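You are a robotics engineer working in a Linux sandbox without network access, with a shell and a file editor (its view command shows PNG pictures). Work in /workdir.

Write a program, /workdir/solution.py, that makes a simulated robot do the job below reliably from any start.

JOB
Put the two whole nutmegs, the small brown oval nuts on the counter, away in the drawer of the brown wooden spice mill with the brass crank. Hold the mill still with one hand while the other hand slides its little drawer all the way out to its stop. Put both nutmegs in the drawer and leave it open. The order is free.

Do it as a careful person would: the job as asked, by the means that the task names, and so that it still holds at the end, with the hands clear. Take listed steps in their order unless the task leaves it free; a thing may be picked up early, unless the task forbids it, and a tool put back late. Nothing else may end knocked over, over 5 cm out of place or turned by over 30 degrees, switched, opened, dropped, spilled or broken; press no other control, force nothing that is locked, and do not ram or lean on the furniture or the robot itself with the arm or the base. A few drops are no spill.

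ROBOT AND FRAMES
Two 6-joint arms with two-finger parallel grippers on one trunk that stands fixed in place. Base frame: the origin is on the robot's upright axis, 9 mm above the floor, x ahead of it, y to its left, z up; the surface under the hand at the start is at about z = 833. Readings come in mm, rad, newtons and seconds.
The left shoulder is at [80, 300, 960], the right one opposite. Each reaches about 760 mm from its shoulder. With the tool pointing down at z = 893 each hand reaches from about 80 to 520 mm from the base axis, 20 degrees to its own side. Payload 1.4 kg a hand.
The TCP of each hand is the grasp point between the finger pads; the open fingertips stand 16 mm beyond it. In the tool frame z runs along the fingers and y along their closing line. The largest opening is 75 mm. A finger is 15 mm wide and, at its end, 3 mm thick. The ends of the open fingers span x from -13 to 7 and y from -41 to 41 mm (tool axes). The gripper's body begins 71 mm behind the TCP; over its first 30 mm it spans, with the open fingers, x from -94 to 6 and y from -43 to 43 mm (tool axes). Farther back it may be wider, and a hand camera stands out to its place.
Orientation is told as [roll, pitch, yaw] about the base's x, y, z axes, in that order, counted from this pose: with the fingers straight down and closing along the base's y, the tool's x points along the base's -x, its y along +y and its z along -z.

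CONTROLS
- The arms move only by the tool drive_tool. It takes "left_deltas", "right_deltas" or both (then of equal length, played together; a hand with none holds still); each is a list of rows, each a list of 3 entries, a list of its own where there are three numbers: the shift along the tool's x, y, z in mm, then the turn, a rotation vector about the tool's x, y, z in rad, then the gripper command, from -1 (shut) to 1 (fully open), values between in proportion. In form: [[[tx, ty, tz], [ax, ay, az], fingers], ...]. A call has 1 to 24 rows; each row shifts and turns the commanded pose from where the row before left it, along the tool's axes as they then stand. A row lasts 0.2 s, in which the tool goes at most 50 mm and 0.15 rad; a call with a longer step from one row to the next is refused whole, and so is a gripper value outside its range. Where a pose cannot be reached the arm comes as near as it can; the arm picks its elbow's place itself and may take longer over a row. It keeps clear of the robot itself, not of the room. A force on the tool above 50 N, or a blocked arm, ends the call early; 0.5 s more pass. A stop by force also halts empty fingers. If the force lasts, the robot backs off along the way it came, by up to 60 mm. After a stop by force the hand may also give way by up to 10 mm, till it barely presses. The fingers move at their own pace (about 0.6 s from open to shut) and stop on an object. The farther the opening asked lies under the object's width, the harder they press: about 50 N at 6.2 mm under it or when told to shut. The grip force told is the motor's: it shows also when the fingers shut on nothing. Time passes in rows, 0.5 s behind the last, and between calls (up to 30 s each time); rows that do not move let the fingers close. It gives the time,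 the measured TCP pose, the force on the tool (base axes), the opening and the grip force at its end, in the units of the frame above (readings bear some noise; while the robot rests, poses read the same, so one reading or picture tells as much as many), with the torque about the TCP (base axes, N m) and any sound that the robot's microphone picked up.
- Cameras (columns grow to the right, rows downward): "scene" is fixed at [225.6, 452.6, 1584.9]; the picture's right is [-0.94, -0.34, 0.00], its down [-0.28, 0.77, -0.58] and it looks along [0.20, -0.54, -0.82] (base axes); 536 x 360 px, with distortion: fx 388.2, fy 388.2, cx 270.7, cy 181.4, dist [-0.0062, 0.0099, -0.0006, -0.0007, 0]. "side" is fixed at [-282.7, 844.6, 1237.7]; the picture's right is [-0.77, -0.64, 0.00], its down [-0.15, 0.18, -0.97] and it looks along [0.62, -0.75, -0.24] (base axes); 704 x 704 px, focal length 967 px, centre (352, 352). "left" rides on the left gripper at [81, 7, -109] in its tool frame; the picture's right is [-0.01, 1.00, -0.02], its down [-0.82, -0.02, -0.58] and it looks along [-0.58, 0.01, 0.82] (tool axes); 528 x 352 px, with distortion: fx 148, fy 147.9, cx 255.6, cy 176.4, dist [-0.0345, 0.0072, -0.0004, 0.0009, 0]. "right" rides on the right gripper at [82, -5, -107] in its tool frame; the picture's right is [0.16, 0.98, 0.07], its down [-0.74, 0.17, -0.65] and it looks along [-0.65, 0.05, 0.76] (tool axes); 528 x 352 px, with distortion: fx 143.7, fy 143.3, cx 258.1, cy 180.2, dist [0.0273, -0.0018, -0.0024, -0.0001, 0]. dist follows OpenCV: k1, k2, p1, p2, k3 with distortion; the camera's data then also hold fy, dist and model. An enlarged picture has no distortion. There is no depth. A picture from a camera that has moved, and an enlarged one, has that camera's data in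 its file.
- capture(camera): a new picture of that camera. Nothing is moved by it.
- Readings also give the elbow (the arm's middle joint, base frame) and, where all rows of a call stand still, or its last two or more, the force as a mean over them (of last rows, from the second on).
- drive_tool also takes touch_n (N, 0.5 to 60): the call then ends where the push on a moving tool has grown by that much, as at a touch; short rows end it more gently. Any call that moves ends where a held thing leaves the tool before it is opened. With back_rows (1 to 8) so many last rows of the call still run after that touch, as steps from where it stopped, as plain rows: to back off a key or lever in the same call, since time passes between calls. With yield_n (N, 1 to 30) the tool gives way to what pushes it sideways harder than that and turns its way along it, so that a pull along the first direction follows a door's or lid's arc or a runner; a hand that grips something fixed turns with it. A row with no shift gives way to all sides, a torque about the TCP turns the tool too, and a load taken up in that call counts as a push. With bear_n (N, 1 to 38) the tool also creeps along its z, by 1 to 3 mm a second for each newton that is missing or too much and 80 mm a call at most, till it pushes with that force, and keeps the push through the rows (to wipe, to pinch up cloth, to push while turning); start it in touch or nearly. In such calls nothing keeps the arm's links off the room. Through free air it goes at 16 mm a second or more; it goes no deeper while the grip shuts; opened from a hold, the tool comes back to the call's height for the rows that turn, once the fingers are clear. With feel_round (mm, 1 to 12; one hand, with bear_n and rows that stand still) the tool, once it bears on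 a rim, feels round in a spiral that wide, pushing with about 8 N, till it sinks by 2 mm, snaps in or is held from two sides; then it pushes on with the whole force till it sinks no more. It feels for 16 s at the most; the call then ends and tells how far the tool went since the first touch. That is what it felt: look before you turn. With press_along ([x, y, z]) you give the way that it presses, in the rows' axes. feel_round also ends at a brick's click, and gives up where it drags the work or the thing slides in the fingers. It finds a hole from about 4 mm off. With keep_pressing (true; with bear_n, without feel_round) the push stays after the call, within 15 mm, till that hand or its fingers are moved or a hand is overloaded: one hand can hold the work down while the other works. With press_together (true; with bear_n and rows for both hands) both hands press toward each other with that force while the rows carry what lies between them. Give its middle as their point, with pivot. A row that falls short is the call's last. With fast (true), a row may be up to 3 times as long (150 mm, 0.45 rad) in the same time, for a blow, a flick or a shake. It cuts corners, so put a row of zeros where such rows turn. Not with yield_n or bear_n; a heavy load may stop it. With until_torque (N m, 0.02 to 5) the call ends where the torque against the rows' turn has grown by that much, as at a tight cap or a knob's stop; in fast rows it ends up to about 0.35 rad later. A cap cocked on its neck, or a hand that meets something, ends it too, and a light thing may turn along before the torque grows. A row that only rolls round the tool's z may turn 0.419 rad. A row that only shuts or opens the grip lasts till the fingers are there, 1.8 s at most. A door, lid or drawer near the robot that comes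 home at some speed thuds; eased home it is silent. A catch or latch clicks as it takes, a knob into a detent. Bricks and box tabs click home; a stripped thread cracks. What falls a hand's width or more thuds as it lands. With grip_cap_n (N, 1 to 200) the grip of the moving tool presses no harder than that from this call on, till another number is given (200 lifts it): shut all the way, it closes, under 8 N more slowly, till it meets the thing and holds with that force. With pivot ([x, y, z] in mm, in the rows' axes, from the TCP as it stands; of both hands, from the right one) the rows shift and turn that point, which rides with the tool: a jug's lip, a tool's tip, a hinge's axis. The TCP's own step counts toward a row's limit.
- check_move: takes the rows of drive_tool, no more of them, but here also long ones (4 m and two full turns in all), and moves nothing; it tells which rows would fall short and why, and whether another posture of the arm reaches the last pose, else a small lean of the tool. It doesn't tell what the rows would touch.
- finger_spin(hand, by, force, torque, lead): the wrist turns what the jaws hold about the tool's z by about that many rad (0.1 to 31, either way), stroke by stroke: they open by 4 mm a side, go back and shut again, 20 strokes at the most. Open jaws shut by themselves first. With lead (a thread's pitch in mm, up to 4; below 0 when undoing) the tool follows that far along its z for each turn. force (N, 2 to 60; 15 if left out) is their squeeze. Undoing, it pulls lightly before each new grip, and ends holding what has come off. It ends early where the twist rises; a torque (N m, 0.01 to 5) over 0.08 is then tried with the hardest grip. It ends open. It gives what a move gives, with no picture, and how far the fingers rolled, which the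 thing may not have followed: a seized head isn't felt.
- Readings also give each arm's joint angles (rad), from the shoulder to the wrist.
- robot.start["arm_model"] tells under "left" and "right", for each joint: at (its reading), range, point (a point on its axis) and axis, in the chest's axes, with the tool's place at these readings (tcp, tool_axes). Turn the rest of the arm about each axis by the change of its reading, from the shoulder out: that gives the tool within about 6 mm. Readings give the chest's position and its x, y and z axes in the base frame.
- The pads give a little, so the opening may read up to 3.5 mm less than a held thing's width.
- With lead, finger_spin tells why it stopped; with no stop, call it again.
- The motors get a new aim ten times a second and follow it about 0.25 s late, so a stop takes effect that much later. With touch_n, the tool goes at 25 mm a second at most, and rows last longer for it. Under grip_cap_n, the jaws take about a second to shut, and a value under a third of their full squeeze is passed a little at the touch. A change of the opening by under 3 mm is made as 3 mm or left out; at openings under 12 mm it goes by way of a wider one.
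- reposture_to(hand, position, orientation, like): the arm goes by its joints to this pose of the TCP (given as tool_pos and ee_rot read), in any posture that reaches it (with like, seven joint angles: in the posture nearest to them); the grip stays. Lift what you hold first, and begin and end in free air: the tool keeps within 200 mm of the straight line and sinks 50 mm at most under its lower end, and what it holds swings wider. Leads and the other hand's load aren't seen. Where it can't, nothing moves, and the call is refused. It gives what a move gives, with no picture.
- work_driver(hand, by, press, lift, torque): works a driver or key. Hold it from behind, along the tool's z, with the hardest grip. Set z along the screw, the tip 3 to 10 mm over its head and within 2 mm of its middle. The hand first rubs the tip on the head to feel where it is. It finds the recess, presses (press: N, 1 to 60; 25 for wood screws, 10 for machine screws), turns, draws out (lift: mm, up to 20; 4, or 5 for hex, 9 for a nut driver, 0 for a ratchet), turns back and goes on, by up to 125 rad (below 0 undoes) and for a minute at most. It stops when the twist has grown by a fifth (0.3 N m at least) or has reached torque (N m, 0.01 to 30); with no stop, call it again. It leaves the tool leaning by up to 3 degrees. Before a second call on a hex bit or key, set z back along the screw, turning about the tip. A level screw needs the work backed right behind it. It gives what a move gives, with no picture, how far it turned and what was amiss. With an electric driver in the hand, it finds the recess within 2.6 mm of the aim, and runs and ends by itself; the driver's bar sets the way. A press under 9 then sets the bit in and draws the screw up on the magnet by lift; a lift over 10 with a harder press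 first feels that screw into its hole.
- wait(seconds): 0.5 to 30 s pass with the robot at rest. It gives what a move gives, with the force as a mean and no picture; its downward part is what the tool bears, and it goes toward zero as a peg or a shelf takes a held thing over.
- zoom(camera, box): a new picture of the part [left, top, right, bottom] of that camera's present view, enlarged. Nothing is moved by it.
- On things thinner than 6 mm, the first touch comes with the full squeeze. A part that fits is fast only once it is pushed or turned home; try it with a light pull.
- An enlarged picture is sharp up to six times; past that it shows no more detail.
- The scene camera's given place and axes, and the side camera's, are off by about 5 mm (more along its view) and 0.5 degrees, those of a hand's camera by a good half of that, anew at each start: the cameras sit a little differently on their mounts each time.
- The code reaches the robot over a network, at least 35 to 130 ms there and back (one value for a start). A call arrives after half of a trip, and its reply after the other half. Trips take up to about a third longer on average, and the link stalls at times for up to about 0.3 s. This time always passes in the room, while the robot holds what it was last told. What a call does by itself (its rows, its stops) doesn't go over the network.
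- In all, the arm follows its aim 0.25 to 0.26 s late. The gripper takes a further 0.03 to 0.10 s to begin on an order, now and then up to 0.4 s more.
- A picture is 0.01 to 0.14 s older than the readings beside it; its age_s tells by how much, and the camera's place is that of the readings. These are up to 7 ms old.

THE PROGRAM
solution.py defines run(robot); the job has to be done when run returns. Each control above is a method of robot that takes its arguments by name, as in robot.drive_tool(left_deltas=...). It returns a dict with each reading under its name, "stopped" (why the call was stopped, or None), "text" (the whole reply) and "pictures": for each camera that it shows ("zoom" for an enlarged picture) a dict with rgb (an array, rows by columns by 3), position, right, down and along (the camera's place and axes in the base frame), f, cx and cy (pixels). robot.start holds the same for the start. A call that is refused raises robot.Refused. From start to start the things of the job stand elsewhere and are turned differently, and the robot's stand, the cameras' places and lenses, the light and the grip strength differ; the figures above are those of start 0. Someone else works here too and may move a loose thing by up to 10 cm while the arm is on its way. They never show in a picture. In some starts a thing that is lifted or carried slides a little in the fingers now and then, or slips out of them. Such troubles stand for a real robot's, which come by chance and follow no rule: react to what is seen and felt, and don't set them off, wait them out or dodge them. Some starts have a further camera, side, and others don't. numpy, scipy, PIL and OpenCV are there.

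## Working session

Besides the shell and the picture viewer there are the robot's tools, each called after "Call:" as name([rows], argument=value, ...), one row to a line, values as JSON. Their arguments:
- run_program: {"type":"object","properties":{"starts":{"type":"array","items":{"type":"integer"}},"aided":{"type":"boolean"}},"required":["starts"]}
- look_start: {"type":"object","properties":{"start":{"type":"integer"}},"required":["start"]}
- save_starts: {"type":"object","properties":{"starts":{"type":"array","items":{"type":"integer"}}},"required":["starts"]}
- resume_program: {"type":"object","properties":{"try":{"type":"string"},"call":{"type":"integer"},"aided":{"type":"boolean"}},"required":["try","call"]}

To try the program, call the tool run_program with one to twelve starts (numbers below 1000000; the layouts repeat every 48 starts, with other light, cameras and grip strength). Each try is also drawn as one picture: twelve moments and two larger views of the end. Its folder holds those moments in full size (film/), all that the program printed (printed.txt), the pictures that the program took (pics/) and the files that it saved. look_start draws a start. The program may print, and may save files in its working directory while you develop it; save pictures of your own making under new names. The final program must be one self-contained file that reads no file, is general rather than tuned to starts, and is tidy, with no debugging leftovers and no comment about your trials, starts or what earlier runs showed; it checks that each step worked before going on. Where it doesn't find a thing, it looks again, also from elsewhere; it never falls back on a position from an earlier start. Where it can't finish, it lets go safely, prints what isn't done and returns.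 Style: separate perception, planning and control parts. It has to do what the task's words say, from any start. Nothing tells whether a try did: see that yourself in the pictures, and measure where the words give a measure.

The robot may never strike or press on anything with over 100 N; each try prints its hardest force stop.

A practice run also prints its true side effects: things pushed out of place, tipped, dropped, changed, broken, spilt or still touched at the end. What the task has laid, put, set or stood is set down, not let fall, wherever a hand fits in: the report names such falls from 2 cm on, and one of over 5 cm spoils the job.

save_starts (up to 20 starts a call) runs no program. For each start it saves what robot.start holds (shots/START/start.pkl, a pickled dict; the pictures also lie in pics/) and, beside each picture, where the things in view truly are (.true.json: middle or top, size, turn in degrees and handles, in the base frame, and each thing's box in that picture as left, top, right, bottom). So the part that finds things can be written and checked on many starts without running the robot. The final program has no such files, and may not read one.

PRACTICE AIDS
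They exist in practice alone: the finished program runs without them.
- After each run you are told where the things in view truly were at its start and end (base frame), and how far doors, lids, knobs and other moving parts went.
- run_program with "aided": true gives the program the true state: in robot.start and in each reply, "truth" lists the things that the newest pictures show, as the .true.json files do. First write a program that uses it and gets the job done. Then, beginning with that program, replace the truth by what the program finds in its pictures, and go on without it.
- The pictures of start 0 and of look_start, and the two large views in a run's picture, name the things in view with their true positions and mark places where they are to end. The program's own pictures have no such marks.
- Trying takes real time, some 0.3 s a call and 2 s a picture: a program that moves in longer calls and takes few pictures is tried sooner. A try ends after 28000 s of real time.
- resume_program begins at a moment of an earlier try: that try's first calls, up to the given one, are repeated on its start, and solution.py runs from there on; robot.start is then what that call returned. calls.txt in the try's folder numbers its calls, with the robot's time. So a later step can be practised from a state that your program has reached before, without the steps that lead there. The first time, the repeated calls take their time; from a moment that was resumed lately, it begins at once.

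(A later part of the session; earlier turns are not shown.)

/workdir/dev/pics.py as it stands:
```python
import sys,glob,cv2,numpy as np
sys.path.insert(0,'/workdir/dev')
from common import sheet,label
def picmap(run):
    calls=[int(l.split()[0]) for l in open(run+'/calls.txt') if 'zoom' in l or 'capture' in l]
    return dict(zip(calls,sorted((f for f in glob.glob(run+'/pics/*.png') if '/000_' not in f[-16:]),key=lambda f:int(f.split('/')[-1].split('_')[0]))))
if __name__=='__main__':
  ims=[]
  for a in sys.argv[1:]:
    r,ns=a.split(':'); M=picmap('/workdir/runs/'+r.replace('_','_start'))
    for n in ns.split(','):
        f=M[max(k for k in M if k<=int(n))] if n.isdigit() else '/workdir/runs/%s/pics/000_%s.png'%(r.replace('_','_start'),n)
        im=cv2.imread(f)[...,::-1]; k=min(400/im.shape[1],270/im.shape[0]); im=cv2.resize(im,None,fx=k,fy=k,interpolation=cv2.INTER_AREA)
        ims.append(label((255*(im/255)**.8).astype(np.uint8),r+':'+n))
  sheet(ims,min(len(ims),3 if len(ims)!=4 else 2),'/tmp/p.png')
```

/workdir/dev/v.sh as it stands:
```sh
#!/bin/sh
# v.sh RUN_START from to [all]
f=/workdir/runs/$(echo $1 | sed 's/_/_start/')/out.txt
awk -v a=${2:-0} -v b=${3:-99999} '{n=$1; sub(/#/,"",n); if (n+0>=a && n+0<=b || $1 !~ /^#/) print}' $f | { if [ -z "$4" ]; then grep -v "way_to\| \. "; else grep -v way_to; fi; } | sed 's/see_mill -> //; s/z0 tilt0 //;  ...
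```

Call:
run_program(starts=[121,122,123,124,125,126,127,128,130,134,136,141], aided=true)

```text
start 121: the program ran to its end; ended at 293 s after 197 calls; force stops 0; side effects: none; picture: runs/017_start121/film.png
truly, at the start (base frame, mm): spice mill middle [509.0, -106.0, 933.0], turned -2.0 degrees; spice mill drawer middle [508.0, -126.0, 887.0], slid to 0.0 (shut 0.0, open 66.0); nutmeg middle [615.0, 175.0, 870.0], turned 144.0 degrees; spice mill drawer top [509.0, -112.0, 877.0], turned -2.0 degrees; nutmeg middle [535.0, 65.0, 870.0], turned -138.0 degrees; spice mill crank middle [556.0, -108.0, 1028.0], turned to 0.0 degrees (shut 0.0, open 360.0); wide drawer cabinet top drawer middle [639.0, 365.0, 712.0], slid to 0.0 (shut 0.0, open 490.0); strawberry middle [672.0, -450.0, 878.0], turned -157.0 degrees; strawberry middle [660.0, -496.0, 878.0], turned 73.0 degrees; bag of nuts middle [567.0, 581.0, 956.0], turned -39.0 degrees; open-bay cabinet drawer middle [674.0, -244.0, 712.0], slid to 0.0 (shut 0.0, open 490.0); berry dish middle [705.0, -473.0, 872.0], turned 3.0 degrees; strawberry middle [721.0, -449.0, 879.0], turned -21.0 degrees; strawberry middle [702.0, -498.0, 879.0], turned 121.0 degrees; strawberry middle [746.0, -490.0, 876.0], turned 86.0 degrees
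truly, at the end (base frame, mm): spice mill middle [512.0, -108.0, 933.0], turned -8.0 degrees; spice mill drawer middle [500.0, -192.0, 887.0], slid to 65.8 (shut 0.0, open 66.0); nutmeg middle [501.0, -186.0, 906.0], turned -82.0 degrees; spice mill drawer top [502.0, -179.0, 877.0], turned -8.0 degrees; nutmeg middle [502.0, -187.0, 887.0], turned -95.0 degrees; spice mill crank middle [559.0, -115.0, 1028.0], turned to -0.8 degrees (shut 0.0, open 360.0); olive oil bottle middle [238.0, 732.0, 988.0], turned -87.0 degrees; bag of nuts middle [567.0, 581.0, 956.0], turned -39.0 degrees
truly, parts that move: spice mill drawer slides from 0 (shut) to 66 (open) mm: 0 at the start, 0 to 66 on the way, 65.8 at the end; spice mill crank turns from 0 (shut) to 360 (open) degrees: 0 at the start, -0.9 to 0 on the way, -0.8 at the end; wide drawer cabinet top drawer slides from 0 (shut) to 490 (open) mm: 0 at the start, 0 to 0 on the way, 0 at the end; open-bay cabinet drawer slides from 0 (shut) to 490 (open) mm: 0 at the start, 0 to 0 on the way, 0 at the end; rice cooker cook button slides from 0 (shut) to 1 (open) mm: -0 at the start, -0 to -0 on the way, -0 at the end; blender speed dial turns from 0 (shut) to 120 (open) degrees: 0 at the start, 0 to 0 on the way, 0 at the end; blender jug beater turns from 0 (shut) to 360 (open) degrees: 0 at the start, 0 to 0 on the way, 0 at the end

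start 122: the program ran to its end; ended at 239 s after 186 calls; force stops 0; side effects: none; picture: runs/017_start122/film.png
truly, at the start (base frame, mm): spice mill middle [477.0, -184.0, 949.0], turned 120.0 degrees; spice mill drawer middle [494.0, -174.0, 902.0], slid to 0.0 (shut 0.0, open 67.0); nutmeg middle [599.0, 66.0, 885.0], turned -1.0 degrees; spice mill drawer top [482.0, -181.0, 893.0], turned 120.0 degrees; nutmeg middle [437.0, 65.0, 885.0], turned -171.0 degrees; can of almonds middle [487.0, -404.0, 923.0], turned -151.0 degrees; spice mill crank middle [454.0, -143.0, 1045.0], turned to 0.0 degrees (shut 0.0, open 360.0); bag of nuts middle [540.0, 531.0, 972.0], turned -40.0 degrees; wide drawer cabinet top drawer middle [609.0, 311.0, 725.0], slid to 0.0 (shut 0.0, open 496.0); open-bay cabinet drawer middle [632.0, -306.0, 725.0], slid to 0.0 (shut 0.0, open 496.0); strawberry middle [625.0, -514.0, 893.0], turned -158.0 degrees; strawberry middle [612.0, -561.0, 893.0], turned 72.0 degrees; box of cake mix middle [699.0, -382.0, 968.0], turned -91.0 degrees; olive oil bottle middle [211.0, 691.0, 1004.0], turned -88.0 degrees; berry dish middle [658.0, -538.0, 887.0], turned 2.0 degrees; strawberry middle [675.0, -513.0, 894.0], turned -22.0 degrees
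truly, at the end (base frame, mm): spice mill middle [479.0, -184.0, 949.0], turned 119.0 degrees; spice mill drawer middle [555.0, -142.0, 902.0], slid to 66.8 (shut 0.0, open 67.0); nutmeg middle [551.0, -154.0, 901.0], turned -139.0 degrees; spice mill drawer top [543.0, -149.0, 893.0], turned 119.0 degrees; nutmeg middle [517.0, -151.0, 901.0], turned -145.0 degrees; can of almonds middle [487.0, -404.0, 923.0], turned -151.0 degrees; spice mill crank middle [456.0, -143.0, 1045.0], turned to -0.0 degrees (shut 0.0, open 360.0); olive oil bottle middle [211.0, 691.0, 1004.0], turned -88.0 degrees; bag of nuts middle [540.0, 531.0, 972.0], turned -40.0 degrees; salt bottle middle [349.0, 718.0, 971.0], turned -108.0 degrees
truly, parts that move: spice mill drawer slides from 0 (shut) to 67 (open) mm: 0 at the start, 0 to 66.8 on the way, 66.8 at the end; spice mill crank turns from 0 (shut) to 360 (open) degrees: 0 at the start, 0 to 0 on the way, -0 at the end; wide drawer cabinet top drawer slides from 0 (shut) to 496 (open) mm: 0 at the start, 0 to 0 on the way, 0 at the end; open-bay cabinet drawer slides from 0 (shut) to 496 (open) mm: 0 at the start, 0 to 0 on the way, 0 at the end; blender speed dial turns from 0 (shut) to 120 (open) degrees: 0 at the start, 0 to 0 on the way, 0 at the end; rice cooker cook button slides from 0 (shut) to 1 (open) mm: -0 at the start, -0 to -0 on the way, -0 at the end

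start 123: the program ran to its end; ended at 216 s after 163 calls; force stops 0; side effects: none; picture: runs/017_start123/film.png
truly, at the start (base frame, mm): spice mill middle [540.0, 330.0, 1039.0], turned -59.0 degrees; spice mill drawer middle [522.0, 319.0, 987.0], slid to 0.0 (shut 0.0, open 73.0); nutmeg middle [368.0, 567.0, 969.0], turned 27.0 degrees; nutmeg middle [439.0, 592.0, 969.0], turned -170.0 degrees; can of fruit middle [376.0, 771.0, 1018.0], turned 110.0 degrees; wide drawer cabinet top drawer middle [259.0, 763.0, 794.0], slid to 0.0 (shut 0.0, open 544.0); spice mill crank middle [567.0, 285.0, 1144.0], turned to 0.0 degrees (shut 0.0, open 360.0)
truly, at the end (base frame, mm): spice mill middle [540.0, 330.0, 1039.0], turned -59.0 degrees; spice mill drawer middle [459.0, 281.0, 987.0], slid to 73.2 (shut 0.0, open 73.0); nutmeg middle [474.0, 292.0, 988.0], turned -11.0 degrees; spice mill drawer top [472.0, 289.0, 977.0], turned -59.0 degrees; nutmeg middle [461.0, 251.0, 987.0], turned -169.0 degrees; spice mill crank middle [567.0, 285.0, 1144.0], turned to -0.0 degrees (shut 0.0, open 360.0); can of fruit middle [376.0, 771.0, 1018.0], turned 110.0 degrees; wide drawer cabinet top drawer middle [259.0, 763.0, 794.0], slid to 0.0 (shut 0.0, open 544.0)
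truly, parts that move: spice mill drawer slides from 0 (shut) to 73 (open) mm: 0 at the start, 0 to 73.2 on the way, 73.2 at the end; wide drawer cabinet top drawer slides from 0 (shut) to 544 (open) mm: 0 at the start, 0 to 0 on the way, 0 at the end; spice mill crank turns from 0 (shut) to 360 (open) degrees: 0 at the start, 0 to 0 on the way, -0 at the end; open-bay cabinet drawer slides from 0 (shut) to 544 (open) mm: 0 at the start, 0 to 0 on the way, 0 at the end; rice cooker cook button slides from 0 (shut) to 2 (open) mm: -0 at the start, -0 to -0 on the way, -0 at the end

start 124: the program ran to its end; ended at 392 s after 282 calls; force stops 0; side effects: none; picture: runs/017_start124/film.png
truly, at the start (base frame, mm): spice mill middle [458.0, 493.0, 1055.0], turned 101.0 degrees; spice mill drawer middle [480.0, 497.0, 1002.0], slid to 0.0 (shut 0.0, open 75.0); nutmeg middle [412.0, 704.0, 983.0], turned 37.0 degrees; nutmeg middle [263.0, 781.0, 983.0], turned -74.0 degrees; jar of turmeric middle [702.0, 464.0, 1026.0], turned 34.0 degrees; spice mill crank middle [448.0, 545.0, 1163.0], turned to 0.0 degrees (shut 0.0, open 360.0); can of sweet corn middle [210.0, 651.0, 1031.0], turned 123.0 degrees
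truly, at the end (base frame, mm): spice mill middle [471.0, 520.0, 1055.0], turned 101.0 degrees; spice mill drawer middle [566.0, 538.0, 1002.0], slid to 74.7 (shut 0.0, open 75.0); nutmeg middle [562.0, 550.0, 1002.0], turned 50.0 degrees; spice mill drawer top [551.0, 535.0, 992.0], turned 101.0 degrees; nutmeg middle [519.0, 558.0, 1004.0], turned -17.0 degrees; can of sweet corn middle [210.0, 651.0, 1031.0], turned 123.0 degrees; spice mill crank middle [461.0, 572.0, 1163.0], turned to -0.0 degrees (shut 0.0, open 360.0)
truly, parts that move: spice mill drawer slides from 0 (shut) to 75 (open) mm: 0 at the start, 0 to 74.8 on the way, 74.7 at the end; spice mill crank turns from 0 (shut) to 360 (open) degrees: 0 at the start, 0 to 0.8 on the way, -0 at the end; rice cooker cook button slides from 0 (shut) to 2 (open) mm: -0 at the start, -0 to -0 on the way, -0 at the end; blender speed dial turns from 0 (shut) to 120 (open) degrees: 0 at the start, 0 to 0 on the way, 0 at the end; open-bay cabinet drawer slides from 0 (shut) to 556 (open) mm: 0 at the start, 0 to 0 on the way, 0 at the end; wide drawer cabinet top drawer slides from 0 (shut) to 556 (open) mm: 0 at the start, 0 to 0 on the way, 0 at the end

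start 125: the program ran to its end; ended at 438 s after 306 calls; force stops 0; side effects: none; picture: runs/017_start125/film.png
truly, at the start (base frame, mm): spice mill middle [522.0, -154.0, 962.0], turned -144.0 degrees; spice mill drawer middle [511.0, -138.0, 915.0], slid to 0.0 (shut 0.0, open 67.0); nutmeg middle [704.0, 129.0, 897.0], turned 129.0 degrees; spice mill drawer top [519.0, -149.0, 905.0], turned -144.0 degrees; nutmeg middle [436.0, 230.0, 897.0], turned -70.0 degrees; can of green lentils middle [545.0, 174.0, 945.0], turned 74.0 degrees; slice of bread middle [427.0, -700.0, 909.0]; strawberry middle [543.0, -469.0, 906.0], turned 65.0 degrees; strawberry middle [562.0, -424.0, 906.0], turned -165.0 degrees; strawberry middle [586.0, -476.0, 907.0], turned 113.0 degrees; spice mill crank middle [483.0, -182.0, 1059.0], turned to 0.0 degrees (shut 0.0, open 360.0); berry dish middle [592.0, -451.0, 900.0], turned -5.0 degrees; bottle of fish sauce middle [613.0, 45.0, 984.0], turned 108.0 degrees; strawberry middle [612.0, -429.0, 907.0], turned -29.0 degrees; slice of bread middle [418.0, -815.0, 909.0]; bread board middle [418.0, -814.0, 895.0], turned -5.0 degrees
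truly, at the end (base frame, mm): spice mill middle [527.0, -156.0, 962.0], turned -151.0 degrees; spice mill drawer middle [517.0, -139.0, 915.0], slid to 0.0 (shut 0.0, open 67.0); nutmeg middle [704.0, 129.0, 897.0], turned 129.0 degrees; nutmeg middle [436.0, 230.0, 897.0], turned -70.0 degrees; spice mill crank middle [485.0, -179.0, 1059.0], turned to -0.1 degrees (shut 0.0, open 360.0); can of green lentils middle [545.0, 174.0, 945.0], turned 74.0 degrees; strawberry middle [543.0, -469.0, 906.0], turned 65.0 degrees; strawberry middle [562.0, -424.0, 906.0], turned -165.0 degrees; strawberry middle [586.0, -476.0, 907.0], turned 113.0 degrees; berry dish middle [592.0, -451.0, 900.0], turned -5.0 degrees; strawberry middle [612.0, -429.0, 907.0], turned -29.0 degrees; slice of bread middle [427.0, -700.0, 909.0]
truly, parts that move: spice mill drawer slides from 0 (shut) to 67 (open) mm: 0 at the start, 0 to 0 on the way, 0 at the end; spice mill crank turns from 0 (shut) to 360 (open) degrees: 0 at the start, -0.1 to 0 on the way, -0.1 at the end; blender speed dial turns from 0 (shut) to 120 (open) degrees: 0 at the start, 0 to 0 on the way, 0 at the end; open-bay cabinet drawer slides from 0 (shut) to 501 (open) mm: 0 at the start, 0 to 0 on the way, 0 at the end; rice cooker cook button slides from 0 (shut) to 1 (open) mm: -0 at the start, -0 to -0 on the way, -0 at the end; wide drawer cabinet top drawer slides from 0 (shut) to 501 (open) mm: 0 at the start, 0 to 0 on the way, 0 at the end
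Setback: the drawer's knob is not between the fingers.
Setback: the drawer's knob is not between the fingers.
Setback: the drawer's knob is not between the fingers.
Setback: the drawer's knob is not between the fingers.
Setback: the drawer's knob is not between the fingers.
Setback: the drawer's knob is not between the fingers.
Setback: the right hand does not see what it reaches for.
Not done: the drawer is not out to its stop.
Not done: only 0 of the nutmegs went in.
Not done: the result was not checked.

start 126: the program ran to its end; ended at 365 s after 278 calls; force stops 0; side effects: none; picture: runs/017_start126/film.png
truly, at the start (base frame, mm): spice mill middle [444.0, -155.0, 923.0], turned 87.0 degrees; spice mill drawer middle [463.0, -156.0, 878.0], slid to 0.0 (shut 0.0, open 65.0); nutmeg middle [506.0, 219.0, 861.0], turned -103.0 degrees; nutmeg middle [534.0, 1.0, 861.0], turned -130.0 degrees; spice mill crank middle [446.0, -109.0, 1017.0], turned to 0.0 degrees (shut 0.0, open 360.0); wide drawer cabinet top drawer middle [572.0, 349.0, 706.0], slid to 0.0 (shut 0.0, open 483.0); bag of nuts middle [497.0, 560.0, 946.0], turned -38.0 degrees; strawberry middle [609.0, -499.0, 869.0], turned 74.0 degrees; open-bay cabinet drawer middle [619.0, -251.0, 706.0], slid to 0.0 (shut 0.0, open 483.0); berry dish middle [653.0, -475.0, 863.0], turned 4.0 degrees; strawberry middle [669.0, -451.0, 870.0], turned -20.0 degrees; strawberry middle [651.0, -499.0, 870.0], turned 122.0 degrees; strawberry middle [694.0, -491.0, 867.0], turned 87.0 degrees; wide drawer cabinet middle drawer middle [566.0, 348.0, 491.0], slid to 0.0 (shut 0.0, open 483.0); plate stand middle [835.0, 263.0, 906.0], turned -71.0 degrees; clay dish middle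 [807.0, 123.0, 866.0], turned 4.0 degrees
truly, at the end (base frame, mm): spice mill middle [447.0, -162.0, 923.0], turned 87.0 degrees; spice mill drawer middle [531.0, -167.0, 878.0], slid to 65.0 (shut 0.0, open 65.0); nutmeg middle [541.0, -178.0, 877.0], turned 128.0 degrees; spice mill drawer top [518.0, -166.0, 869.0], turned 87.0 degrees; nutmeg middle [520.0, -154.0, 877.0], turned 161.0 degrees; spice mill crank middle [450.0, -116.0, 1017.0], turned to -0.0 degrees (shut 0.0, open 360.0); bag of nuts middle [497.0, 560.0, 946.0], turned -38.0 degrees; olive oil bottle middle [171.0, 703.0, 977.0], turned -86.0 degrees; salt bottle middle [305.0, 734.0, 945.0], turned -106.0 degrees
truly, parts that move: spice mill drawer slides from 0 (shut) to 65 (open) mm: 0 at the start, 0 to 65 on the way, 65 at the end; spice mill crank turns from 0 (shut) to 360 (open) degrees: 0 at the start, -0.1 to 0 on the way, -0 at the end; wide drawer cabinet top drawer slides from 0 (shut) to 483 (open) mm: 0 at the start, 0 to 0 on the way, 0 at the end; open-bay cabinet drawer slides from 0 (shut) to 483 (open) mm: 0 at the start, 0 to 0 on the way, 0 at the end; wide drawer cabinet middle drawer slides from 0 (shut) to 483 (open) mm: 0 at the start, 0 to 0 on the way, 0 at the end; rice cooker cook button slides from 0 (shut) to 1 (open) mm: -0 at the start, -0 to -0 on the way, -0 at the end; blender speed dial turns from 0 (shut) to 120 (open) degrees: 0 at the start, 0 to 0 on the way, 0 at the end

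start 127: the program ran to its end; ended at 343 s after 235 calls; force stops 0; side effects: none; picture: runs/017_start127/film.png
truly, at the start (base frame, mm): spice mill middle [609.0, -76.0, 949.0], turned 35.0 degrees; spice mill drawer middle [620.0, -93.0, 902.0], slid to 0.0 (shut 0.0, open 67.0); nutmeg middle [673.0, 117.0, 885.0], turned 109.0 degrees; spice mill drawer top [612.0, -81.0, 892.0], turned 35.0 degrees; nutmeg middle [605.0, 109.0, 885.0], turned 139.0 degrees; strawberry middle [511.0, -553.0, 893.0], turned 64.0 degrees; strawberry middle [531.0, -508.0, 893.0], turned -166.0 degrees; strawberry middle [553.0, -561.0, 894.0], turned 112.0 degrees; berry dish middle [560.0, -536.0, 887.0], turned -6.0 degrees; strawberry middle [580.0, -514.0, 894.0], turned -30.0 degrees; slice of bread middle [391.0, -781.0, 897.0]; bag of nuts middle [590.0, 546.0, 972.0], turned -48.0 degrees; strawberry middle [598.0, -560.0, 891.0], turned 77.0 degrees; sugar tin lid middle [732.0, 272.0, 1017.0], turned to -0.0 degrees (shut 0.0, open 100.0); sugar tin middle [731.0, 274.0, 944.0], turned 17.0 degrees; wide drawer cabinet top drawer middle [628.0, 317.0, 724.0], slid to 0.0 (shut 0.0, open 499.0)
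truly, at the end (base frame, mm): spice mill middle [612.0, -76.0, 949.0], turned 33.0 degrees; spice mill drawer middle [659.0, -149.0, 902.0], slid to 67.2 (shut 0.0, open 67.0); nutmeg middle [647.0, -138.0, 901.0], turned 25.0 degrees; spice mill drawer top [651.0, -137.0, 892.0], turned 33.0 degrees; nutmeg middle [678.0, -146.0, 901.0], turned 9.0 degrees; strawberry middle [531.0, -508.0, 893.0], turned -166.0 degrees; strawberry middle [511.0, -553.0, 893.0], turned 64.0 degrees; strawberry middle [553.0, -561.0, 894.0], turned 112.0 degrees; berry dish middle [560.0, -536.0, 887.0], turned -6.0 degrees; strawberry middle [580.0, -514.0, 894.0], turned -30.0 degrees; olive oil bottle middle [284.0, 751.0, 1004.0], turned -96.0 degrees; bag of nuts middle [590.0, 546.0, 972.0], turned -48.0 degrees; strawberry middle [598.0, -560.0, 891.0], turned 77.0 degrees
truly, parts that move: spice mill drawer slides from 0 (shut) to 67 (open) mm: 0 at the start, 0 to 67.2 on the way, 67.2 at the end; sugar tin lid turns from 0 (shut) to 100 (open) degrees: -0 at the start, -0 to -0 on the way, -0 at the end; wide drawer cabinet top drawer slides from 0 (shut) to 499 (open) mm: 0 at the start, 0 to 0 on the way, 0 at the end; spice mill crank turns from 0 (shut) to 360 (open) degrees: 0 at the start, -0.2 to 0 on the way, -0.2 at the end; blender speed dial turns from 0 (shut) to 120 (open) degrees: 0 at the start, 0 to 0 on the way, 0 at the end; rice cooker cook button slides from 0 (shut) to 1 (open) mm: -0 at the start, -0 to -0 on the way, -0 at the end; open-bay cabinet drawer slides from 0 (shut) to 499 (open) mm: 0 at the start, 0 to 0 on the way, 0 at the end; blender jug beater turns from 0 (shut) to 360 (open) degrees: 0 at the start, 0 to 0 on the way, 0 at the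 end

start 128: the program ran to its end; ended at 281 s after 187 calls; force stops 0; side effects: none; picture: runs/017_start128/film.png
truly, at the start (base frame, mm): spice mill middle [451.0, -199.0, 949.0], turned 144.0 degrees; spice mill drawer middle [462.0, -183.0, 902.0], slid to 0.0 (shut 0.0, open 67.0); nutmeg middle [470.0, -44.0, 885.0], turned 134.0 degrees; spice mill drawer top [454.0, -194.0, 893.0], turned 144.0 degrees; nutmeg middle [529.0, 3.0, 885.0], turned 124.0 degrees; jar of lentils middle [407.0, -441.0, 928.0], turned 156.0 degrees; lid middle [407.0, -441.0, 976.0], turned 156.0 degrees; spice mill crank middle [413.0, -171.0, 1044.0], turned to 0.0 degrees (shut 0.0, open 360.0); bag of nuts middle [543.0, 509.0, 971.0], turned -42.0 degrees; open-bay cabinet drawer middle [601.0, -328.0, 726.0], slid to 0.0 (shut 0.0, open 494.0); wide drawer cabinet top drawer middle [602.0, 287.0, 726.0], slid to 0.0 (shut 0.0, open 494.0); strawberry middle [586.0, -535.0, 893.0], turned -160.0 degrees; strawberry middle [571.0, -581.0, 893.0], turned 70.0 degrees; olive oil bottle middle [221.0, 681.0, 1004.0], turned -90.0 degrees; berry dish middle [617.0, -560.0, 887.0], turned 0.0 degrees; salt bottle middle [360.0, 702.0, 970.0], turned -110.0 degrees
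truly, at the end (base frame, mm): spice mill middle [451.0, -199.0, 949.0], turned 143.0 degrees; spice mill drawer middle [502.0, -130.0, 902.0], slid to 66.5 (shut 0.0, open 67.0); nutmeg middle [521.0, -144.0, 901.0], turned -9.0 degrees; spice mill drawer top [494.0, -141.0, 893.0], turned 143.0 degrees; nutmeg middle [490.0, -142.0, 901.0], turned 129.0 degrees; lid middle [407.0, -441.0, 976.0], turned 156.0 degrees; jar of lentils middle [407.0, -441.0, 928.0], turned 156.0 degrees; spice mill crank middle [413.0, -170.0, 1044.0], turned to -0.0 degrees (shut 0.0, open 360.0); olive oil bottle middle [221.0, 681.0, 1004.0], turned -90.0 degrees; bag of nuts middle [543.0, 509.0, 971.0], turned -42.0 degrees; salt bottle middle [360.0, 702.0, 970.0], turned -110.0 degrees; strawberry middle [586.0, -535.0, 893.0], turned -160.0 degrees
truly, parts that move: spice mill drawer slides from 0 (shut) to 67 (open) mm: 0 at the start, 0 to 66.5 on the way, 66.5 at the end; spice mill crank turns from 0 (shut) to 360 (open) degrees: 0 at the start, 0 to 0 on the way, -0 at the end; open-bay cabinet drawer slides from 0 (shut) to 494 (open) mm: 0 at the start, 0 to 0 on the way, 0 at the end; wide drawer cabinet top drawer slides from 0 (shut) to 494 (open) mm: 0 at the start, 0 to 0 on the way, 0 at the end; blender speed dial turns from 0 (shut) to 120 (open) degrees: 0 at the start, 0 to 0 on the way, 0 at the end; rice cooker cook button slides from 0 (shut) to 1 (open) mm: -0 at the start, -0 to -0 on the way, -0 at the end; blender jug beater turns from 0 (shut) to 360 (open) degrees: -0 at the start, -0 to -0 on the way, -0 at the end

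start 130: the program ran to its end; ended at 367 s after 282 calls; force stops 0; side effects: none; picture: runs/017_start130/film.png
truly, at the start (base frame, mm): spice mill middle [585.0, -80.0, 924.0], turned 107.0 degrees; spice mill drawer middle [603.0, -75.0, 878.0], slid to 0.0 (shut 0.0, open 65.0); nutmeg middle [477.0, 91.0, 861.0], turned -47.0 degrees; spice mill drawer top [590.0, -79.0, 869.0], turned 107.0 degrees; nutmeg middle [398.0, -27.0, 861.0], turned -89.0 degrees; bag of nuts middle [572.0, 474.0, 946.0], turned -45.0 degrees; open-bay cabinet drawer middle [593.0, -350.0, 705.0], slid to 0.0 (shut 0.0, open 486.0); wide drawer cabinet top drawer middle [621.0, 254.0, 705.0], slid to 0.0 (shut 0.0, open 486.0); strawberry middle [570.0, -553.0, 869.0], turned -163.0 degrees; strawberry middle [553.0, -597.0, 869.0], turned 67.0 degrees; strawberry middle [618.0, -556.0, 870.0], turned -27.0 degrees; berry dish middle [599.0, -579.0, 863.0], turned -3.0 degrees; spice mill crank middle [571.0, -36.0, 1018.0], turned to 0.0 degrees (shut 0.0, open 360.0); strawberry middle [595.0, -603.0, 870.0], turned 115.0 degrees; salt bottle middle [402.0, 671.0, 945.0], turned -113.0 degrees; strawberry middle [638.0, -600.0, 867.0], turned 80.0 degrees
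truly, at the end (base frame, mm): spice mill middle [583.0, -78.0, 924.0], turned 107.0 degrees; spice mill drawer middle [663.0, -53.0, 878.0], slid to 65.4 (shut 0.0, open 65.0); nutmeg middle [663.0, -54.0, 877.0], turned 115.0 degrees; spice mill drawer top [650.0, -57.0, 869.0], turned 107.0 degrees; nutmeg middle [641.0, -48.0, 877.0], turned 88.0 degrees; olive oil bottle middle [265.0, 657.0, 978.0], turned -93.0 degrees; salt bottle middle [402.0, 671.0, 945.0], turned -113.0 degrees; bag of nuts middle [572.0, 474.0, 946.0], turned -45.0 degrees; cooking spoon middle [360.0, 749.0, 1010.0], turned -158.0 degrees; strawberry middle [570.0, -553.0, 869.0], turned -163.0 degrees; slotted spoon middle [311.0, 770.0, 1004.0], turned 112.0 degrees
truly, parts that move: spice mill drawer slides from 0 (shut) to 65 (open) mm: 0 at the start, 0 to 65.4 on the way, 65.4 at the end; open-bay cabinet drawer slides from 0 (shut) to 486 (open) mm: 0 at the start, 0 to 0 on the way, 0 at the end; wide drawer cabinet top drawer slides from 0 (shut) to 486 (open) mm: 0 at the start, 0 to 0 on the way, 0 at the end; spice mill crank turns from 0 (shut) to 360 (open) degrees: 0 at the start, 0 to 0.1 on the way, -0 at the end; blender speed dial turns from 0 (shut) to 120 (open) degrees: 0 at the start, 0 to 0 on the way, 0 at the end; blender jug beater turns from 0 (shut) to 360 (open) degrees: 0 at the start, 0 to 0 on the way, 0 at the end; rice cooker cook button slides from 0 (shut) to 1 (open) mm: -0 at the start, -0 to -0 on the way, -0 at the end; wide drawer cabinet middle drawer slides from 0 (shut) to 486 (open) mm: 0 at the start, 0 to 0 on the way, 0 at the end

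start 134: the program ran to its end; ended at 307 s after 254 calls; force stops 0; side effects: none; picture: runs/017_start134/film.png
truly, at the start (base frame, mm): spice mill middle [543.0, -388.0, 1027.0], turned 100.0 degrees; spice mill drawer middle [565.0, -384.0, 976.0], slid to 0.0 (shut 0.0, open 73.0); nutmeg middle [592.0, -125.0, 957.0], turned 155.0 degrees; spice mill drawer top [550.0, -387.0, 966.0], turned 100.0 degrees; nutmeg middle [616.0, -232.0, 957.0], turned -135.0 degrees; slim can middle [398.0, -525.0, 1017.0], turned -144.0 degrees; jar of salsa middle [525.0, -598.0, 1004.0], turned 137.0 degrees; strawberry middle [284.0, -782.0, 966.0], turned 159.0 degrees; spice mill crank middle [534.0, -337.0, 1133.0], turned to 0.0 degrees (shut 0.0, open 360.0); strawberry middle [239.0, -809.0, 966.0], turned 29.0 degrees; open-bay cabinet drawer middle [445.0, -619.0, 782.0], slid to 0.0 (shut 0.0, open 544.0); berry dish middle [293.0, -825.0, 960.0], turned -41.0 degrees; strawberry middle [325.0, -818.0, 968.0], turned -65.0 degrees; strawberry middle [272.0, -843.0, 968.0], turned 77.0 degrees; strawberry middle [312.0, -871.0, 964.0], turned 42.0 degrees
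truly, at the end (base frame, mm): spice mill middle [546.0, -386.0, 1027.0], turned 100.0 degrees; spice mill drawer middle [639.0, -369.0, 976.0], slid to 73.3 (shut 0.0, open 73.0); nutmeg middle [620.0, -395.0, 975.0], turned 131.0 degrees; spice mill drawer top [624.0, -372.0, 966.0], turned 100.0 degrees; nutmeg middle [609.0, -368.0, 975.0], turned 13.0 degrees; slim can middle [398.0, -525.0, 1017.0], turned -144.0 degrees; spice mill crank middle [537.0, -334.0, 1133.0], turned to 0.0 degrees (shut 0.0, open 360.0); jar of salsa middle [525.0, -598.0, 1004.0], turned 137.0 degrees; open-bay cabinet drawer middle [445.0, -619.0, 782.0], slid to 0.0 (shut 0.0, open 544.0)
truly, parts that move: spice mill drawer slides from 0 (shut) to 73 (open) mm: 0 at the start, 0 to 73.3 on the way, 73.3 at the end; spice mill crank turns from 0 (shut) to 360 (open) degrees: 0 at the start, 0 to 0 on the way, 0 at the end; open-bay cabinet drawer slides from 0 (shut) to 544 (open) mm: 0 at the start, 0 to 0 on the way, 0 at the end; rice cooker cook button slides from 0 (shut) to 2 (open) mm: -0 at the start, -0 to -0 on the way, -0 at the end; wide drawer cabinet top drawer slides from 0 (shut) to 544 (open) mm: 0 at the start, 0 to 0 on the way, 0 at the end

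start 136: the program ran to its end; ended at 353 s after 278 calls; force stops 0; side effects: none; picture: runs/017_start136/film.png
truly, at the start (base frame, mm): spice mill middle [371.0, 733.0, 1061.0], turned -57.0 degrees; spice mill drawer middle [353.0, 721.0, 1008.0], slid to 0.0 (shut 0.0, open 75.0); nutmeg middle [63.0, 808.0, 989.0], turned -126.0 degrees; nutmeg middle [74.0, 655.0, 989.0], turned -29.0 degrees
truly, at the end (base frame, mm): spice mill middle [370.0, 731.0, 1061.0], turned -57.0 degrees; spice mill drawer middle [288.0, 678.0, 1008.0], slid to 75.1 (shut 0.0, open 75.0); nutmeg middle [270.0, 683.0, 1009.0], turned 179.0 degrees; spice mill drawer top [301.0, 687.0, 998.0], turned -57.0 degrees; nutmeg middle [299.0, 684.0, 1009.0], turned -75.0 degrees; spice mill crank middle [399.0, 687.0, 1169.0], turned to 0.7 degrees (shut 0.0, open 360.0); long grain rice box middle [-115.0, 634.0, 1070.0], turned -170.0 degrees
truly, parts that move: spice mill drawer slides from 0 (shut) to 75 (open) mm: 0 at the start, 0 to 75.1 on the way, 75.1 at the end; spice mill crank turns from 0 (shut) to 360 (open) degrees: 0 at the start, 0 to 0.7 on the way, 0.7 at the end; open-bay cabinet drawer slides from 0 (shut) to 558 (open) mm: 0 at the start, 0 to 0 on the way, 0 at the end; blender speed dial turns from 0 (shut) to 120 (open) degrees: 0 at the start, 0 to 0 on the way, 0 at the end; rice cooker cook button slides from 0 (shut) to 2 (open) mm: -0 at the start, -0 to -0 on the way, -0 at the end; wide drawer cabinet top drawer slides from 0 (shut) to 558 (open) mm: 0 at the start, 0 to 0 on the way, 0 at the end

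start 141: the program ran to its end; ended at 243 s after 179 calls; force stops 0; side effects: none; picture: runs/017_start141/film.png
truly, at the start (base frame, mm): spice mill middle [618.0, -177.0, 1046.0], turned -127.0 degrees; spice mill drawer middle [600.0, -164.0, 995.0], slid to 0.0 (shut 0.0, open 73.0); nutmeg middle [708.0, 194.0, 976.0], turned 131.0 degrees; spice mill drawer top [613.0, -174.0, 984.0], turned -127.0 degrees; nutmeg middle [654.0, 13.0, 976.0], turned 21.0 degrees; wide drawer cabinet top drawer middle [676.0, 348.0, 801.0], slid to 0.0 (shut 0.0, open 544.0); spice mill crank middle [587.0, -219.0, 1151.0], turned to 0.0 degrees (shut 0.0, open 360.0); bottle of hot sauce middle [705.0, -375.0, 1044.0], turned 44.0 degrees
truly, at the end (base frame, mm): spice mill middle [618.0, -177.0, 1046.0], turned -126.0 degrees; spice mill drawer middle [541.0, -122.0, 995.0], slid to 73.2 (shut 0.0, open 73.0); nutmeg middle [540.0, -145.0, 994.0], turned 174.0 degrees; spice mill drawer top [554.0, -131.0, 984.0], turned -126.0 degrees; nutmeg middle [559.0, -114.0, 995.0], turned -9.0 degrees; spice mill crank middle [587.0, -220.0, 1151.0], turned to 0.0 degrees (shut 0.0, open 360.0); olive oil bottle middle [209.0, 730.0, 1107.0], turned -83.0 degrees; bag of nuts middle [582.0, 583.0, 1071.0], turned -35.0 degrees
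truly, parts that move: spice mill drawer slides from 0 (shut) to 73 (open) mm: 0 at the start, 0 to 73.2 on the way, 73.2 at the end; wide drawer cabinet top drawer slides from 0 (shut) to 544 (open) mm: 0 at the start, 0 to 0 on the way, 0 at the end; spice mill crank turns from 0 (shut) to 360 (open) degrees: 0 at the start, 0 to 0 on the way, 0 at the end; rice cooker cook button slides from 0 (shut) to 2 (open) mm: -0 at the start, -0 to -0 on the way, -0 at the end; open-bay cabinet drawer slides from 0 (shut) to 544 (open) mm: 0 at the start, 0 to 0 on the way, 0 at the end; blender speed dial turns from 0 (shut) to 120 (open) degrees: 0 at the start, 0 to 0 on the way, 0 at the end
```

```bash
cd /workdir; python dev/ev.py 017; dev/v.sh 017_125 36 75 all
```

```text
017_121 L25: survey7 take33(mill@44 4mm -6°) pull46(drawer 65) rel89 pick94 set110(fall 15) pick127 set142(fall 2) pick153 set167 | #197 END t 286.2 cpu 56
017_122 L26: survey7 take37 pull46(drawer 66) rel103 pick108 set127(fall 29) pick144 set157(fall 28) | #186 END t 233.0 cpu 49
017_123 L27: survey7 take33 pull44(drawer 73) rel85 pick90 set106(fall 14) pick121 set137(fall 2) | #163 END t 210.3 cpu 43
017_124 L28: survey7 take36 LIFT47 pull69(mill@71 13mm -10° tilt+11, drawer 74) LIFT126 down148 rel160 pick165 set180(fall 1) pick196 set211(fall 1) take228 LIFT242 down260 rel269 | #282 END t 389.2 cpu 68
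017_125 L29: survey7 take38 pull47 BACK57 pull70 BACK80 rel89 survey98 take116 pull130 BACK139 pull152 BACK161 rel170 survey179 take195 pull204 BACK216 pull229 BACK239 rel248 survey257 take273(mill@285 5mm -5°) pull287 BACK291 rel302 | #56 Setback: the drawer's knob is not between the fingers. #79 Setback: the drawer's knob is not between the fingers. #138 Setback: the drawer's knob is not between the fingers. #160 Setback: the drawer's knob is not between the fingers. #215 Setback: the drawer's knob is not between the fingers. #238 Setback: the drawer's knob is not between the fingers. #290 Setback: the right hand does not see what it reaches for. #306 Not done: the drawer is not out to its stop. #306 Not done: only 0 of the nutmegs went in. #306 Not done: the result was not checked. #306 END t 437.8 cpu 83
017_126 L30: survey7 take37 LIFT46 down65 pull73(drawer 65) LIFT107 down132 rel144 pick149 set166(fall 1) pick183 set198(fall 12) take215 LIFT228 down252 rel262 | #278 END t 361.1 cpu 56
017_127 L31: survey7 take33(mill@41 3mm -2°) pull43(drawer 67) rel80 pick86 set101(fall 2) pick110 set134(fall 33) pick152 set171(fall 2) pick180 set205(fall 36) | #235 END t 337.3 cpu 51
017_128 L32: survey7 pick35 set49 take62 pull73(drawer 66) rel109 pick114 set129(fall 13) pick145 set158(fall 15) | #187 END t 274.4 cpu 47
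017_130 L34: survey7 take35(mill@47 2mm +2°) LIFT49 down70 pull81(drawer 65) LIFT114 down134 rel145 pick150 set170(fall 18) pick185 set201(fall 13) take217 LIFT229 down255 rel266 | #282 END t 362.7 cpu 54
017_134 L38: survey7 take33 LIFT43 down62 pull70(drawer 73) LIFT109 down124 rel133 pick138 set156(fall 29) pick171 set185(fall 31) take201 LIFT212 down230 rel238 | #254 END t 303.4 cpu 56
017_136 L40: survey7 take34 LIFT45 pull72(mill@85 20mm +3°, drawer 75) LIFT165 down196 rel210 pick215 set228(fall 16) pick242 set256(fall 15) | #278 END t 348.3 cpu 55
017_141 L45: survey7 take37 pull49(drawer 73) rel96 pick101 set118(fall 1) pick133 set150(fall 16) | #179 END t 236.0 cpu 43
#36 left 254/0.96 [5.8 0.9 -3] 
#36 left 268/0.94 slide 28.7 [5.8 1 -2.9] 
#36 see_drawer -> True 28.7 
#37 side 200/0.89 slide 28.8 [5.4 0.8 -2.5] 
#37 side 218/0.89 slide 38.8 [5.3 0.6 -2.5] 
#37 see_drawer -> True 38.8 
#37 drawer_reading -> 28.7 
#37 open_drawer 
 #37 opening -> r m-0.0 n1 d0 t0 
 #37 clearing -> None 
 #37 take_mill 
 #37 approach right merit -0.0 z[0.6 0.1 -0.8] y[-0.8 0.4 -0.5]
 #38  r n15 t74 [464.3 -133.8 1049.9] F [-7.6 -5.5 -5.3] w 26.0 0 
 #39 right 119/0.66 119/0.66 slide 28.7 [7.1 2.7 -1.3] 
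 #40  r n1 t75 [467.5 -129.3 1054.5] F [-4.2 -3.5 -3.1] w 26.0 0 
 #40 1.8 mm 0.3 
 #41 right 113/0.66 113/0.66 slide 28.7 [7.2 2.8 -1.2] 
 #42  r n6 t77 [476.8 -136.5 1029.3] F [0.8 1.5 1.5] w 26.0 0 
 #42 1.7 mm 0.2 
 #43 right 124/0.65 122/0.63 slide 28.7 [7.3 3 -1.2] 
 #44  r n7 t80 [488.4 -145.1 1006.9] F [0.4 1.1 0.7] w 26.0 0 
 #44 0.1 mm 0.5 
 #45  r n3 t81 [489.4 -144.8 1006.1] F [1.9 2.3 4.3] w 5.0 51 
 #46 right 122/0.66 123/0.66 slide 28.7 @522,-154,-145 [8 3 -1.2] yaw1 
 #46 pull_drawer ['left']
 #47  r n12 t84 [488.6 -144.4 1004.4] F [-0.1 1.2 11.3] w 5.0 52 
 #47 approach left merit -0.3 z[0.2 -0.9 -0.5] y[0.6 0.5 -0.7]
 #48  l n16 t88 [455.9 -25.5 946.7] F [-4.7 1.8 -0.1] w 37.0 0 
 #49 left 130/0.94 slide 28.5 [5.7 2.4 0.2] yaw1 
 #50  l n2 t90 [451.1 -31.5 946.9] F [3.2 -0.3 0.8] w 37.0 0 
 #50 3.0 mm 0.4 
 #51 left 133/0.92 slide 28.3 [5.7 2.4 0.3] yaw1 
 #52  l n5 t92 [453.8 -51.6 940.6] F [-4.1 2.5 1.3] w 37.0 0 
 #53  l n1 t92 [454.9 -50.7 940.5] F [-7.2 4 0.1] w 37.0 0 
 #53 1.0 mm 0.1 
 #54 left 129/0.91 slide 28.3 [5.9 2.4 0.2] yaw1 
 #55  l n6 t94 [457.5 -69.2 929] F [-3.4 3.1 2.2] w 37.0 0 
 #55 1.2 mm 0.3 
 #56  l n3 t96 [458.1 -69.8 929.6] F [-2.4 1.7 1.6] w 0.0 39 
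#56 PRINT Setback: the drawer's knob is not between the fingers.
#56 recover 
 #58  l n1 t98 [458.8 -69.1 930] F [-0.8 -0.3 -0.6] w 0.0 40 
 #59  l n3 t99 [458.5 -69.5 930] F [1.8 0.4 0.6] w 10.1 0 
 #60  l n7 t101 [452.3 -32.1 948.5] F [4 -1.9 -0.4] w 10.1 0 
 #60 1.6 mm 0.2 
 #60 answer_pull -> 0.0 
 #61 scene 140/0.94 slide 28.3 [6.5 3.4 0.3] yaw1 
 #62 side NO 23/0.92 
 #63 left 110/0.92 slide 28.2 [6.5 3.4 0.4] yaw1 
 #64 right 126/0.68 123/0.67 slide 28.2 [6.3 3.4 0.5] yaw1 
 #65  l n16 t107 [225.9 331.6 1030.5] F [-0.8 0.1 0.1] w 10.1 0 
 #66 scene 140/0.71 140/0.71 slide 28.2 [6.4 3.4 0.6] yaw1 
 #66 see_drawer -> False 28.2 
 #67 right 151/0.79 slide 15.6 [6.3 3.5 0.7] yaw1 
 #67 right 159/0.92 [6.4 3.5 0.7] yaw1 
 #67 see_drawer -> True -0.2 
 #68 left 194/0.97 [6.4 3.6 0.7] yaw1 
 #68 left 204/0.93 slide 28.8 [6.3 3.7 0.7] yaw1 
 #68 see_drawer -> True 28.8 
 #69 side 153/0.85 slide 28.9 [6.3 3.7 0.9] yaw1 
 #69 side 162/0.81 slide 39.0 [6.3 3.7 0.9] yaw1 
 #69 see_drawer -> True 39.0 
 #69 drawer_reading -> 28.8 
#69 open_drawer 
 #69 opening -> r m0.0 n1 d0 t0 
 #69 take_mill 
 #69 pull_drawer ['left']
 #69 approach left merit -0.5 z[0.8 -0.5 -0.4] y[0.5 0.4 0.8]
 #70  l n20 t115 [416 -49.1 955.4] F [-0.6 0.5 3.9] w 37.0 0 
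 #71 left 131/0.94 slide 28.8 [5.9 4 0.5] yaw1 
 #72  l n1 t116 [416.1 -47.9 950.3] F [-1.1 1 2.2] w 37.0 0 
 #72 1.2 mm 0.1 
 #73 left 127/0.94 slide 28.8 [5.9 4 0.3] yaw1 
 #74  l n5 t118 [434.2 -59.6 942] F [-2.1 2.9 0.8] w 37.0 0 
 #74 1.1 mm 0.2 
 #75 left 120/0.90 slide 28.9 [5.9 4 0.3] yaw1 
```

```bash
cd /workdir && sed -n '/def fit_mill/,/def see_nutmeg/p' parts/p4_world.py; sed -n '/^class MillEdges/,/^class FingerEdges/p' parts/p3_view.py; dev/v.sh 017_125 33 37 all; python dev/pics.py 017_125:34,35,36,37,49,54
```

```text
    def fit_mill(self, view):
        """The belief after matching the mill's outline in a picture, the points matched and their share."""
        keys = self.camera_keys(view) + ["size", "mill", "works"]
        guess, _, found = self.fitted(view, MillEdges, keys, (10, 7, 5, 3.5, 2.5), rough=True)
        return guess, int(found.sum()), found.sum() / max(len(found), 1)

    def see_mill(self, view):
        """Take in a picture of the mill, which may have been pushed a little, and tell how well it fits; 0 if not."""
        guess, count, share = self.fit_mill(view)
        if share < 0.72:
            pushed = self.varied()
            pushed.jolted(13.0)
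            second = pushed.fit_mill(view)
            if second[1] > 1.2 * count + 8 and second[2] > 0.6:
                guess, count, share = second
        good = count >= 25 and share > 0.45
        if good:
            self.adopt(guess)
        view.pose = self.camera(view)
        return good * count * share

    def votes(self, view, key, steps):
        """How well a picture agrees with the mill as believed but for each of these steps."""
        votes = []
        for step in steps:
            twin = self.varied()
            twin[key] += step
            edges = MillEdges(view, twin, 3.0)
            votes.append(np.sum((np.abs(edges.misses(twin)) < 1.8) * ramp(edges.merit, 0.05, 0.4) - 0.3))
        return np.array(votes)

    def see_drawer(self, view):
        """Read afresh from a picture how far the drawer is out. False if the picture does not tell."""
        self.loosen("works", [3.0, 0.03])
        fit = self.see_mill(view)
        if not fit:
            return False
        steps = np.linspace(0, TRAVEL, 23) - self["works"][0]
        votes = self.votes(view, "works", np.outer(steps, [1, 0]))
        step = steps[votes.argmax()]
        if votes.max() < votes[np.abs(steps - step) > 7].max() + 3:
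            return False
        if abs(step) > 3:
            rival = self.varied()
            rival.reset("works", self["works"] + [step, 0], [2.0, 0.06])
            if rival.see_mill(view) <= fit:
                return False
            self.adopt(rival)
        return True

    def see_nutmeg(self, view, pixel):
class MillEdges:
    """The edges in a picture that belong to the mill's outline where it is believed to be."""

    def __init__(self, view, world, reach):
        self.view = view
        mill, pose = world.mill(), world.camera(view)
        outline = mill_outline(mill, pose[:3, 3])
        self.outline = outline = outline.keep(view.shows(view.project(outline.on(mill), pose), 3))
        tangents = unit(np.cross(outline.normals, outline.points - mill.local(pose[:3, 3])))
        pixels, out, on = (view.project(outline.on(mill, aside), pose) for aside in (0.0, outline.normals, tangents))
        across = unit((on - pixels)[:, ::-1] * [1, -1])
        gain = np.sum((out - pixels) * across, -1)
        self.across, self.noise = across * np.sign(gain)[:, None], np.hypot(gain, 0.7)
        self.edges, self.merit = find_edges(view, pixels, self.across, np.clip(reach * np.abs(gain), 2, 45), view.brown)

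    def misses(self, world):
        pixels = self.view.project(self.outline.on(world.mill()), world.camera(self.view))
        return np.sum((pixels - self.edges) * self.across, -1) / self.noise + world["picture"][3]


class FingerEdges:
 #33  l n19 t57 [226 334.3 1032.6] F [1.3 1.5 0.8] w 0.0 39 
#34 scene 253/0.95 [4.2 -2.6 -4.6] 
#34 see_drawer -> False -0.3 
#35 right 244/0.90 [5.8 1 -3.1] 
#35 see_drawer -> True -0.4 
#36 left 254/0.96 [5.8 0.9 -3] 
#36 left 268/0.94 slide 28.7 [5.8 1 -2.9] 
#36 see_drawer -> True 28.7 
#37 side 200/0.89 slide 28.8 [5.4 0.8 -2.5] 
#37 side 218/0.89 slide 38.8 [5.3 0.6 -2.5] 
#37 see_drawer -> True 38.8 
#37 drawer_reading -> 28.7 
#37 open_drawer 
 #37 opening -> r m-0.0 n1 d0 t0 
 #37 clearing -> None 
 #37 take_mill 
 #37 approach right merit -0.0 z[0.6 0.1 -0.8] y[-0.8 0.4 -0.5]
```

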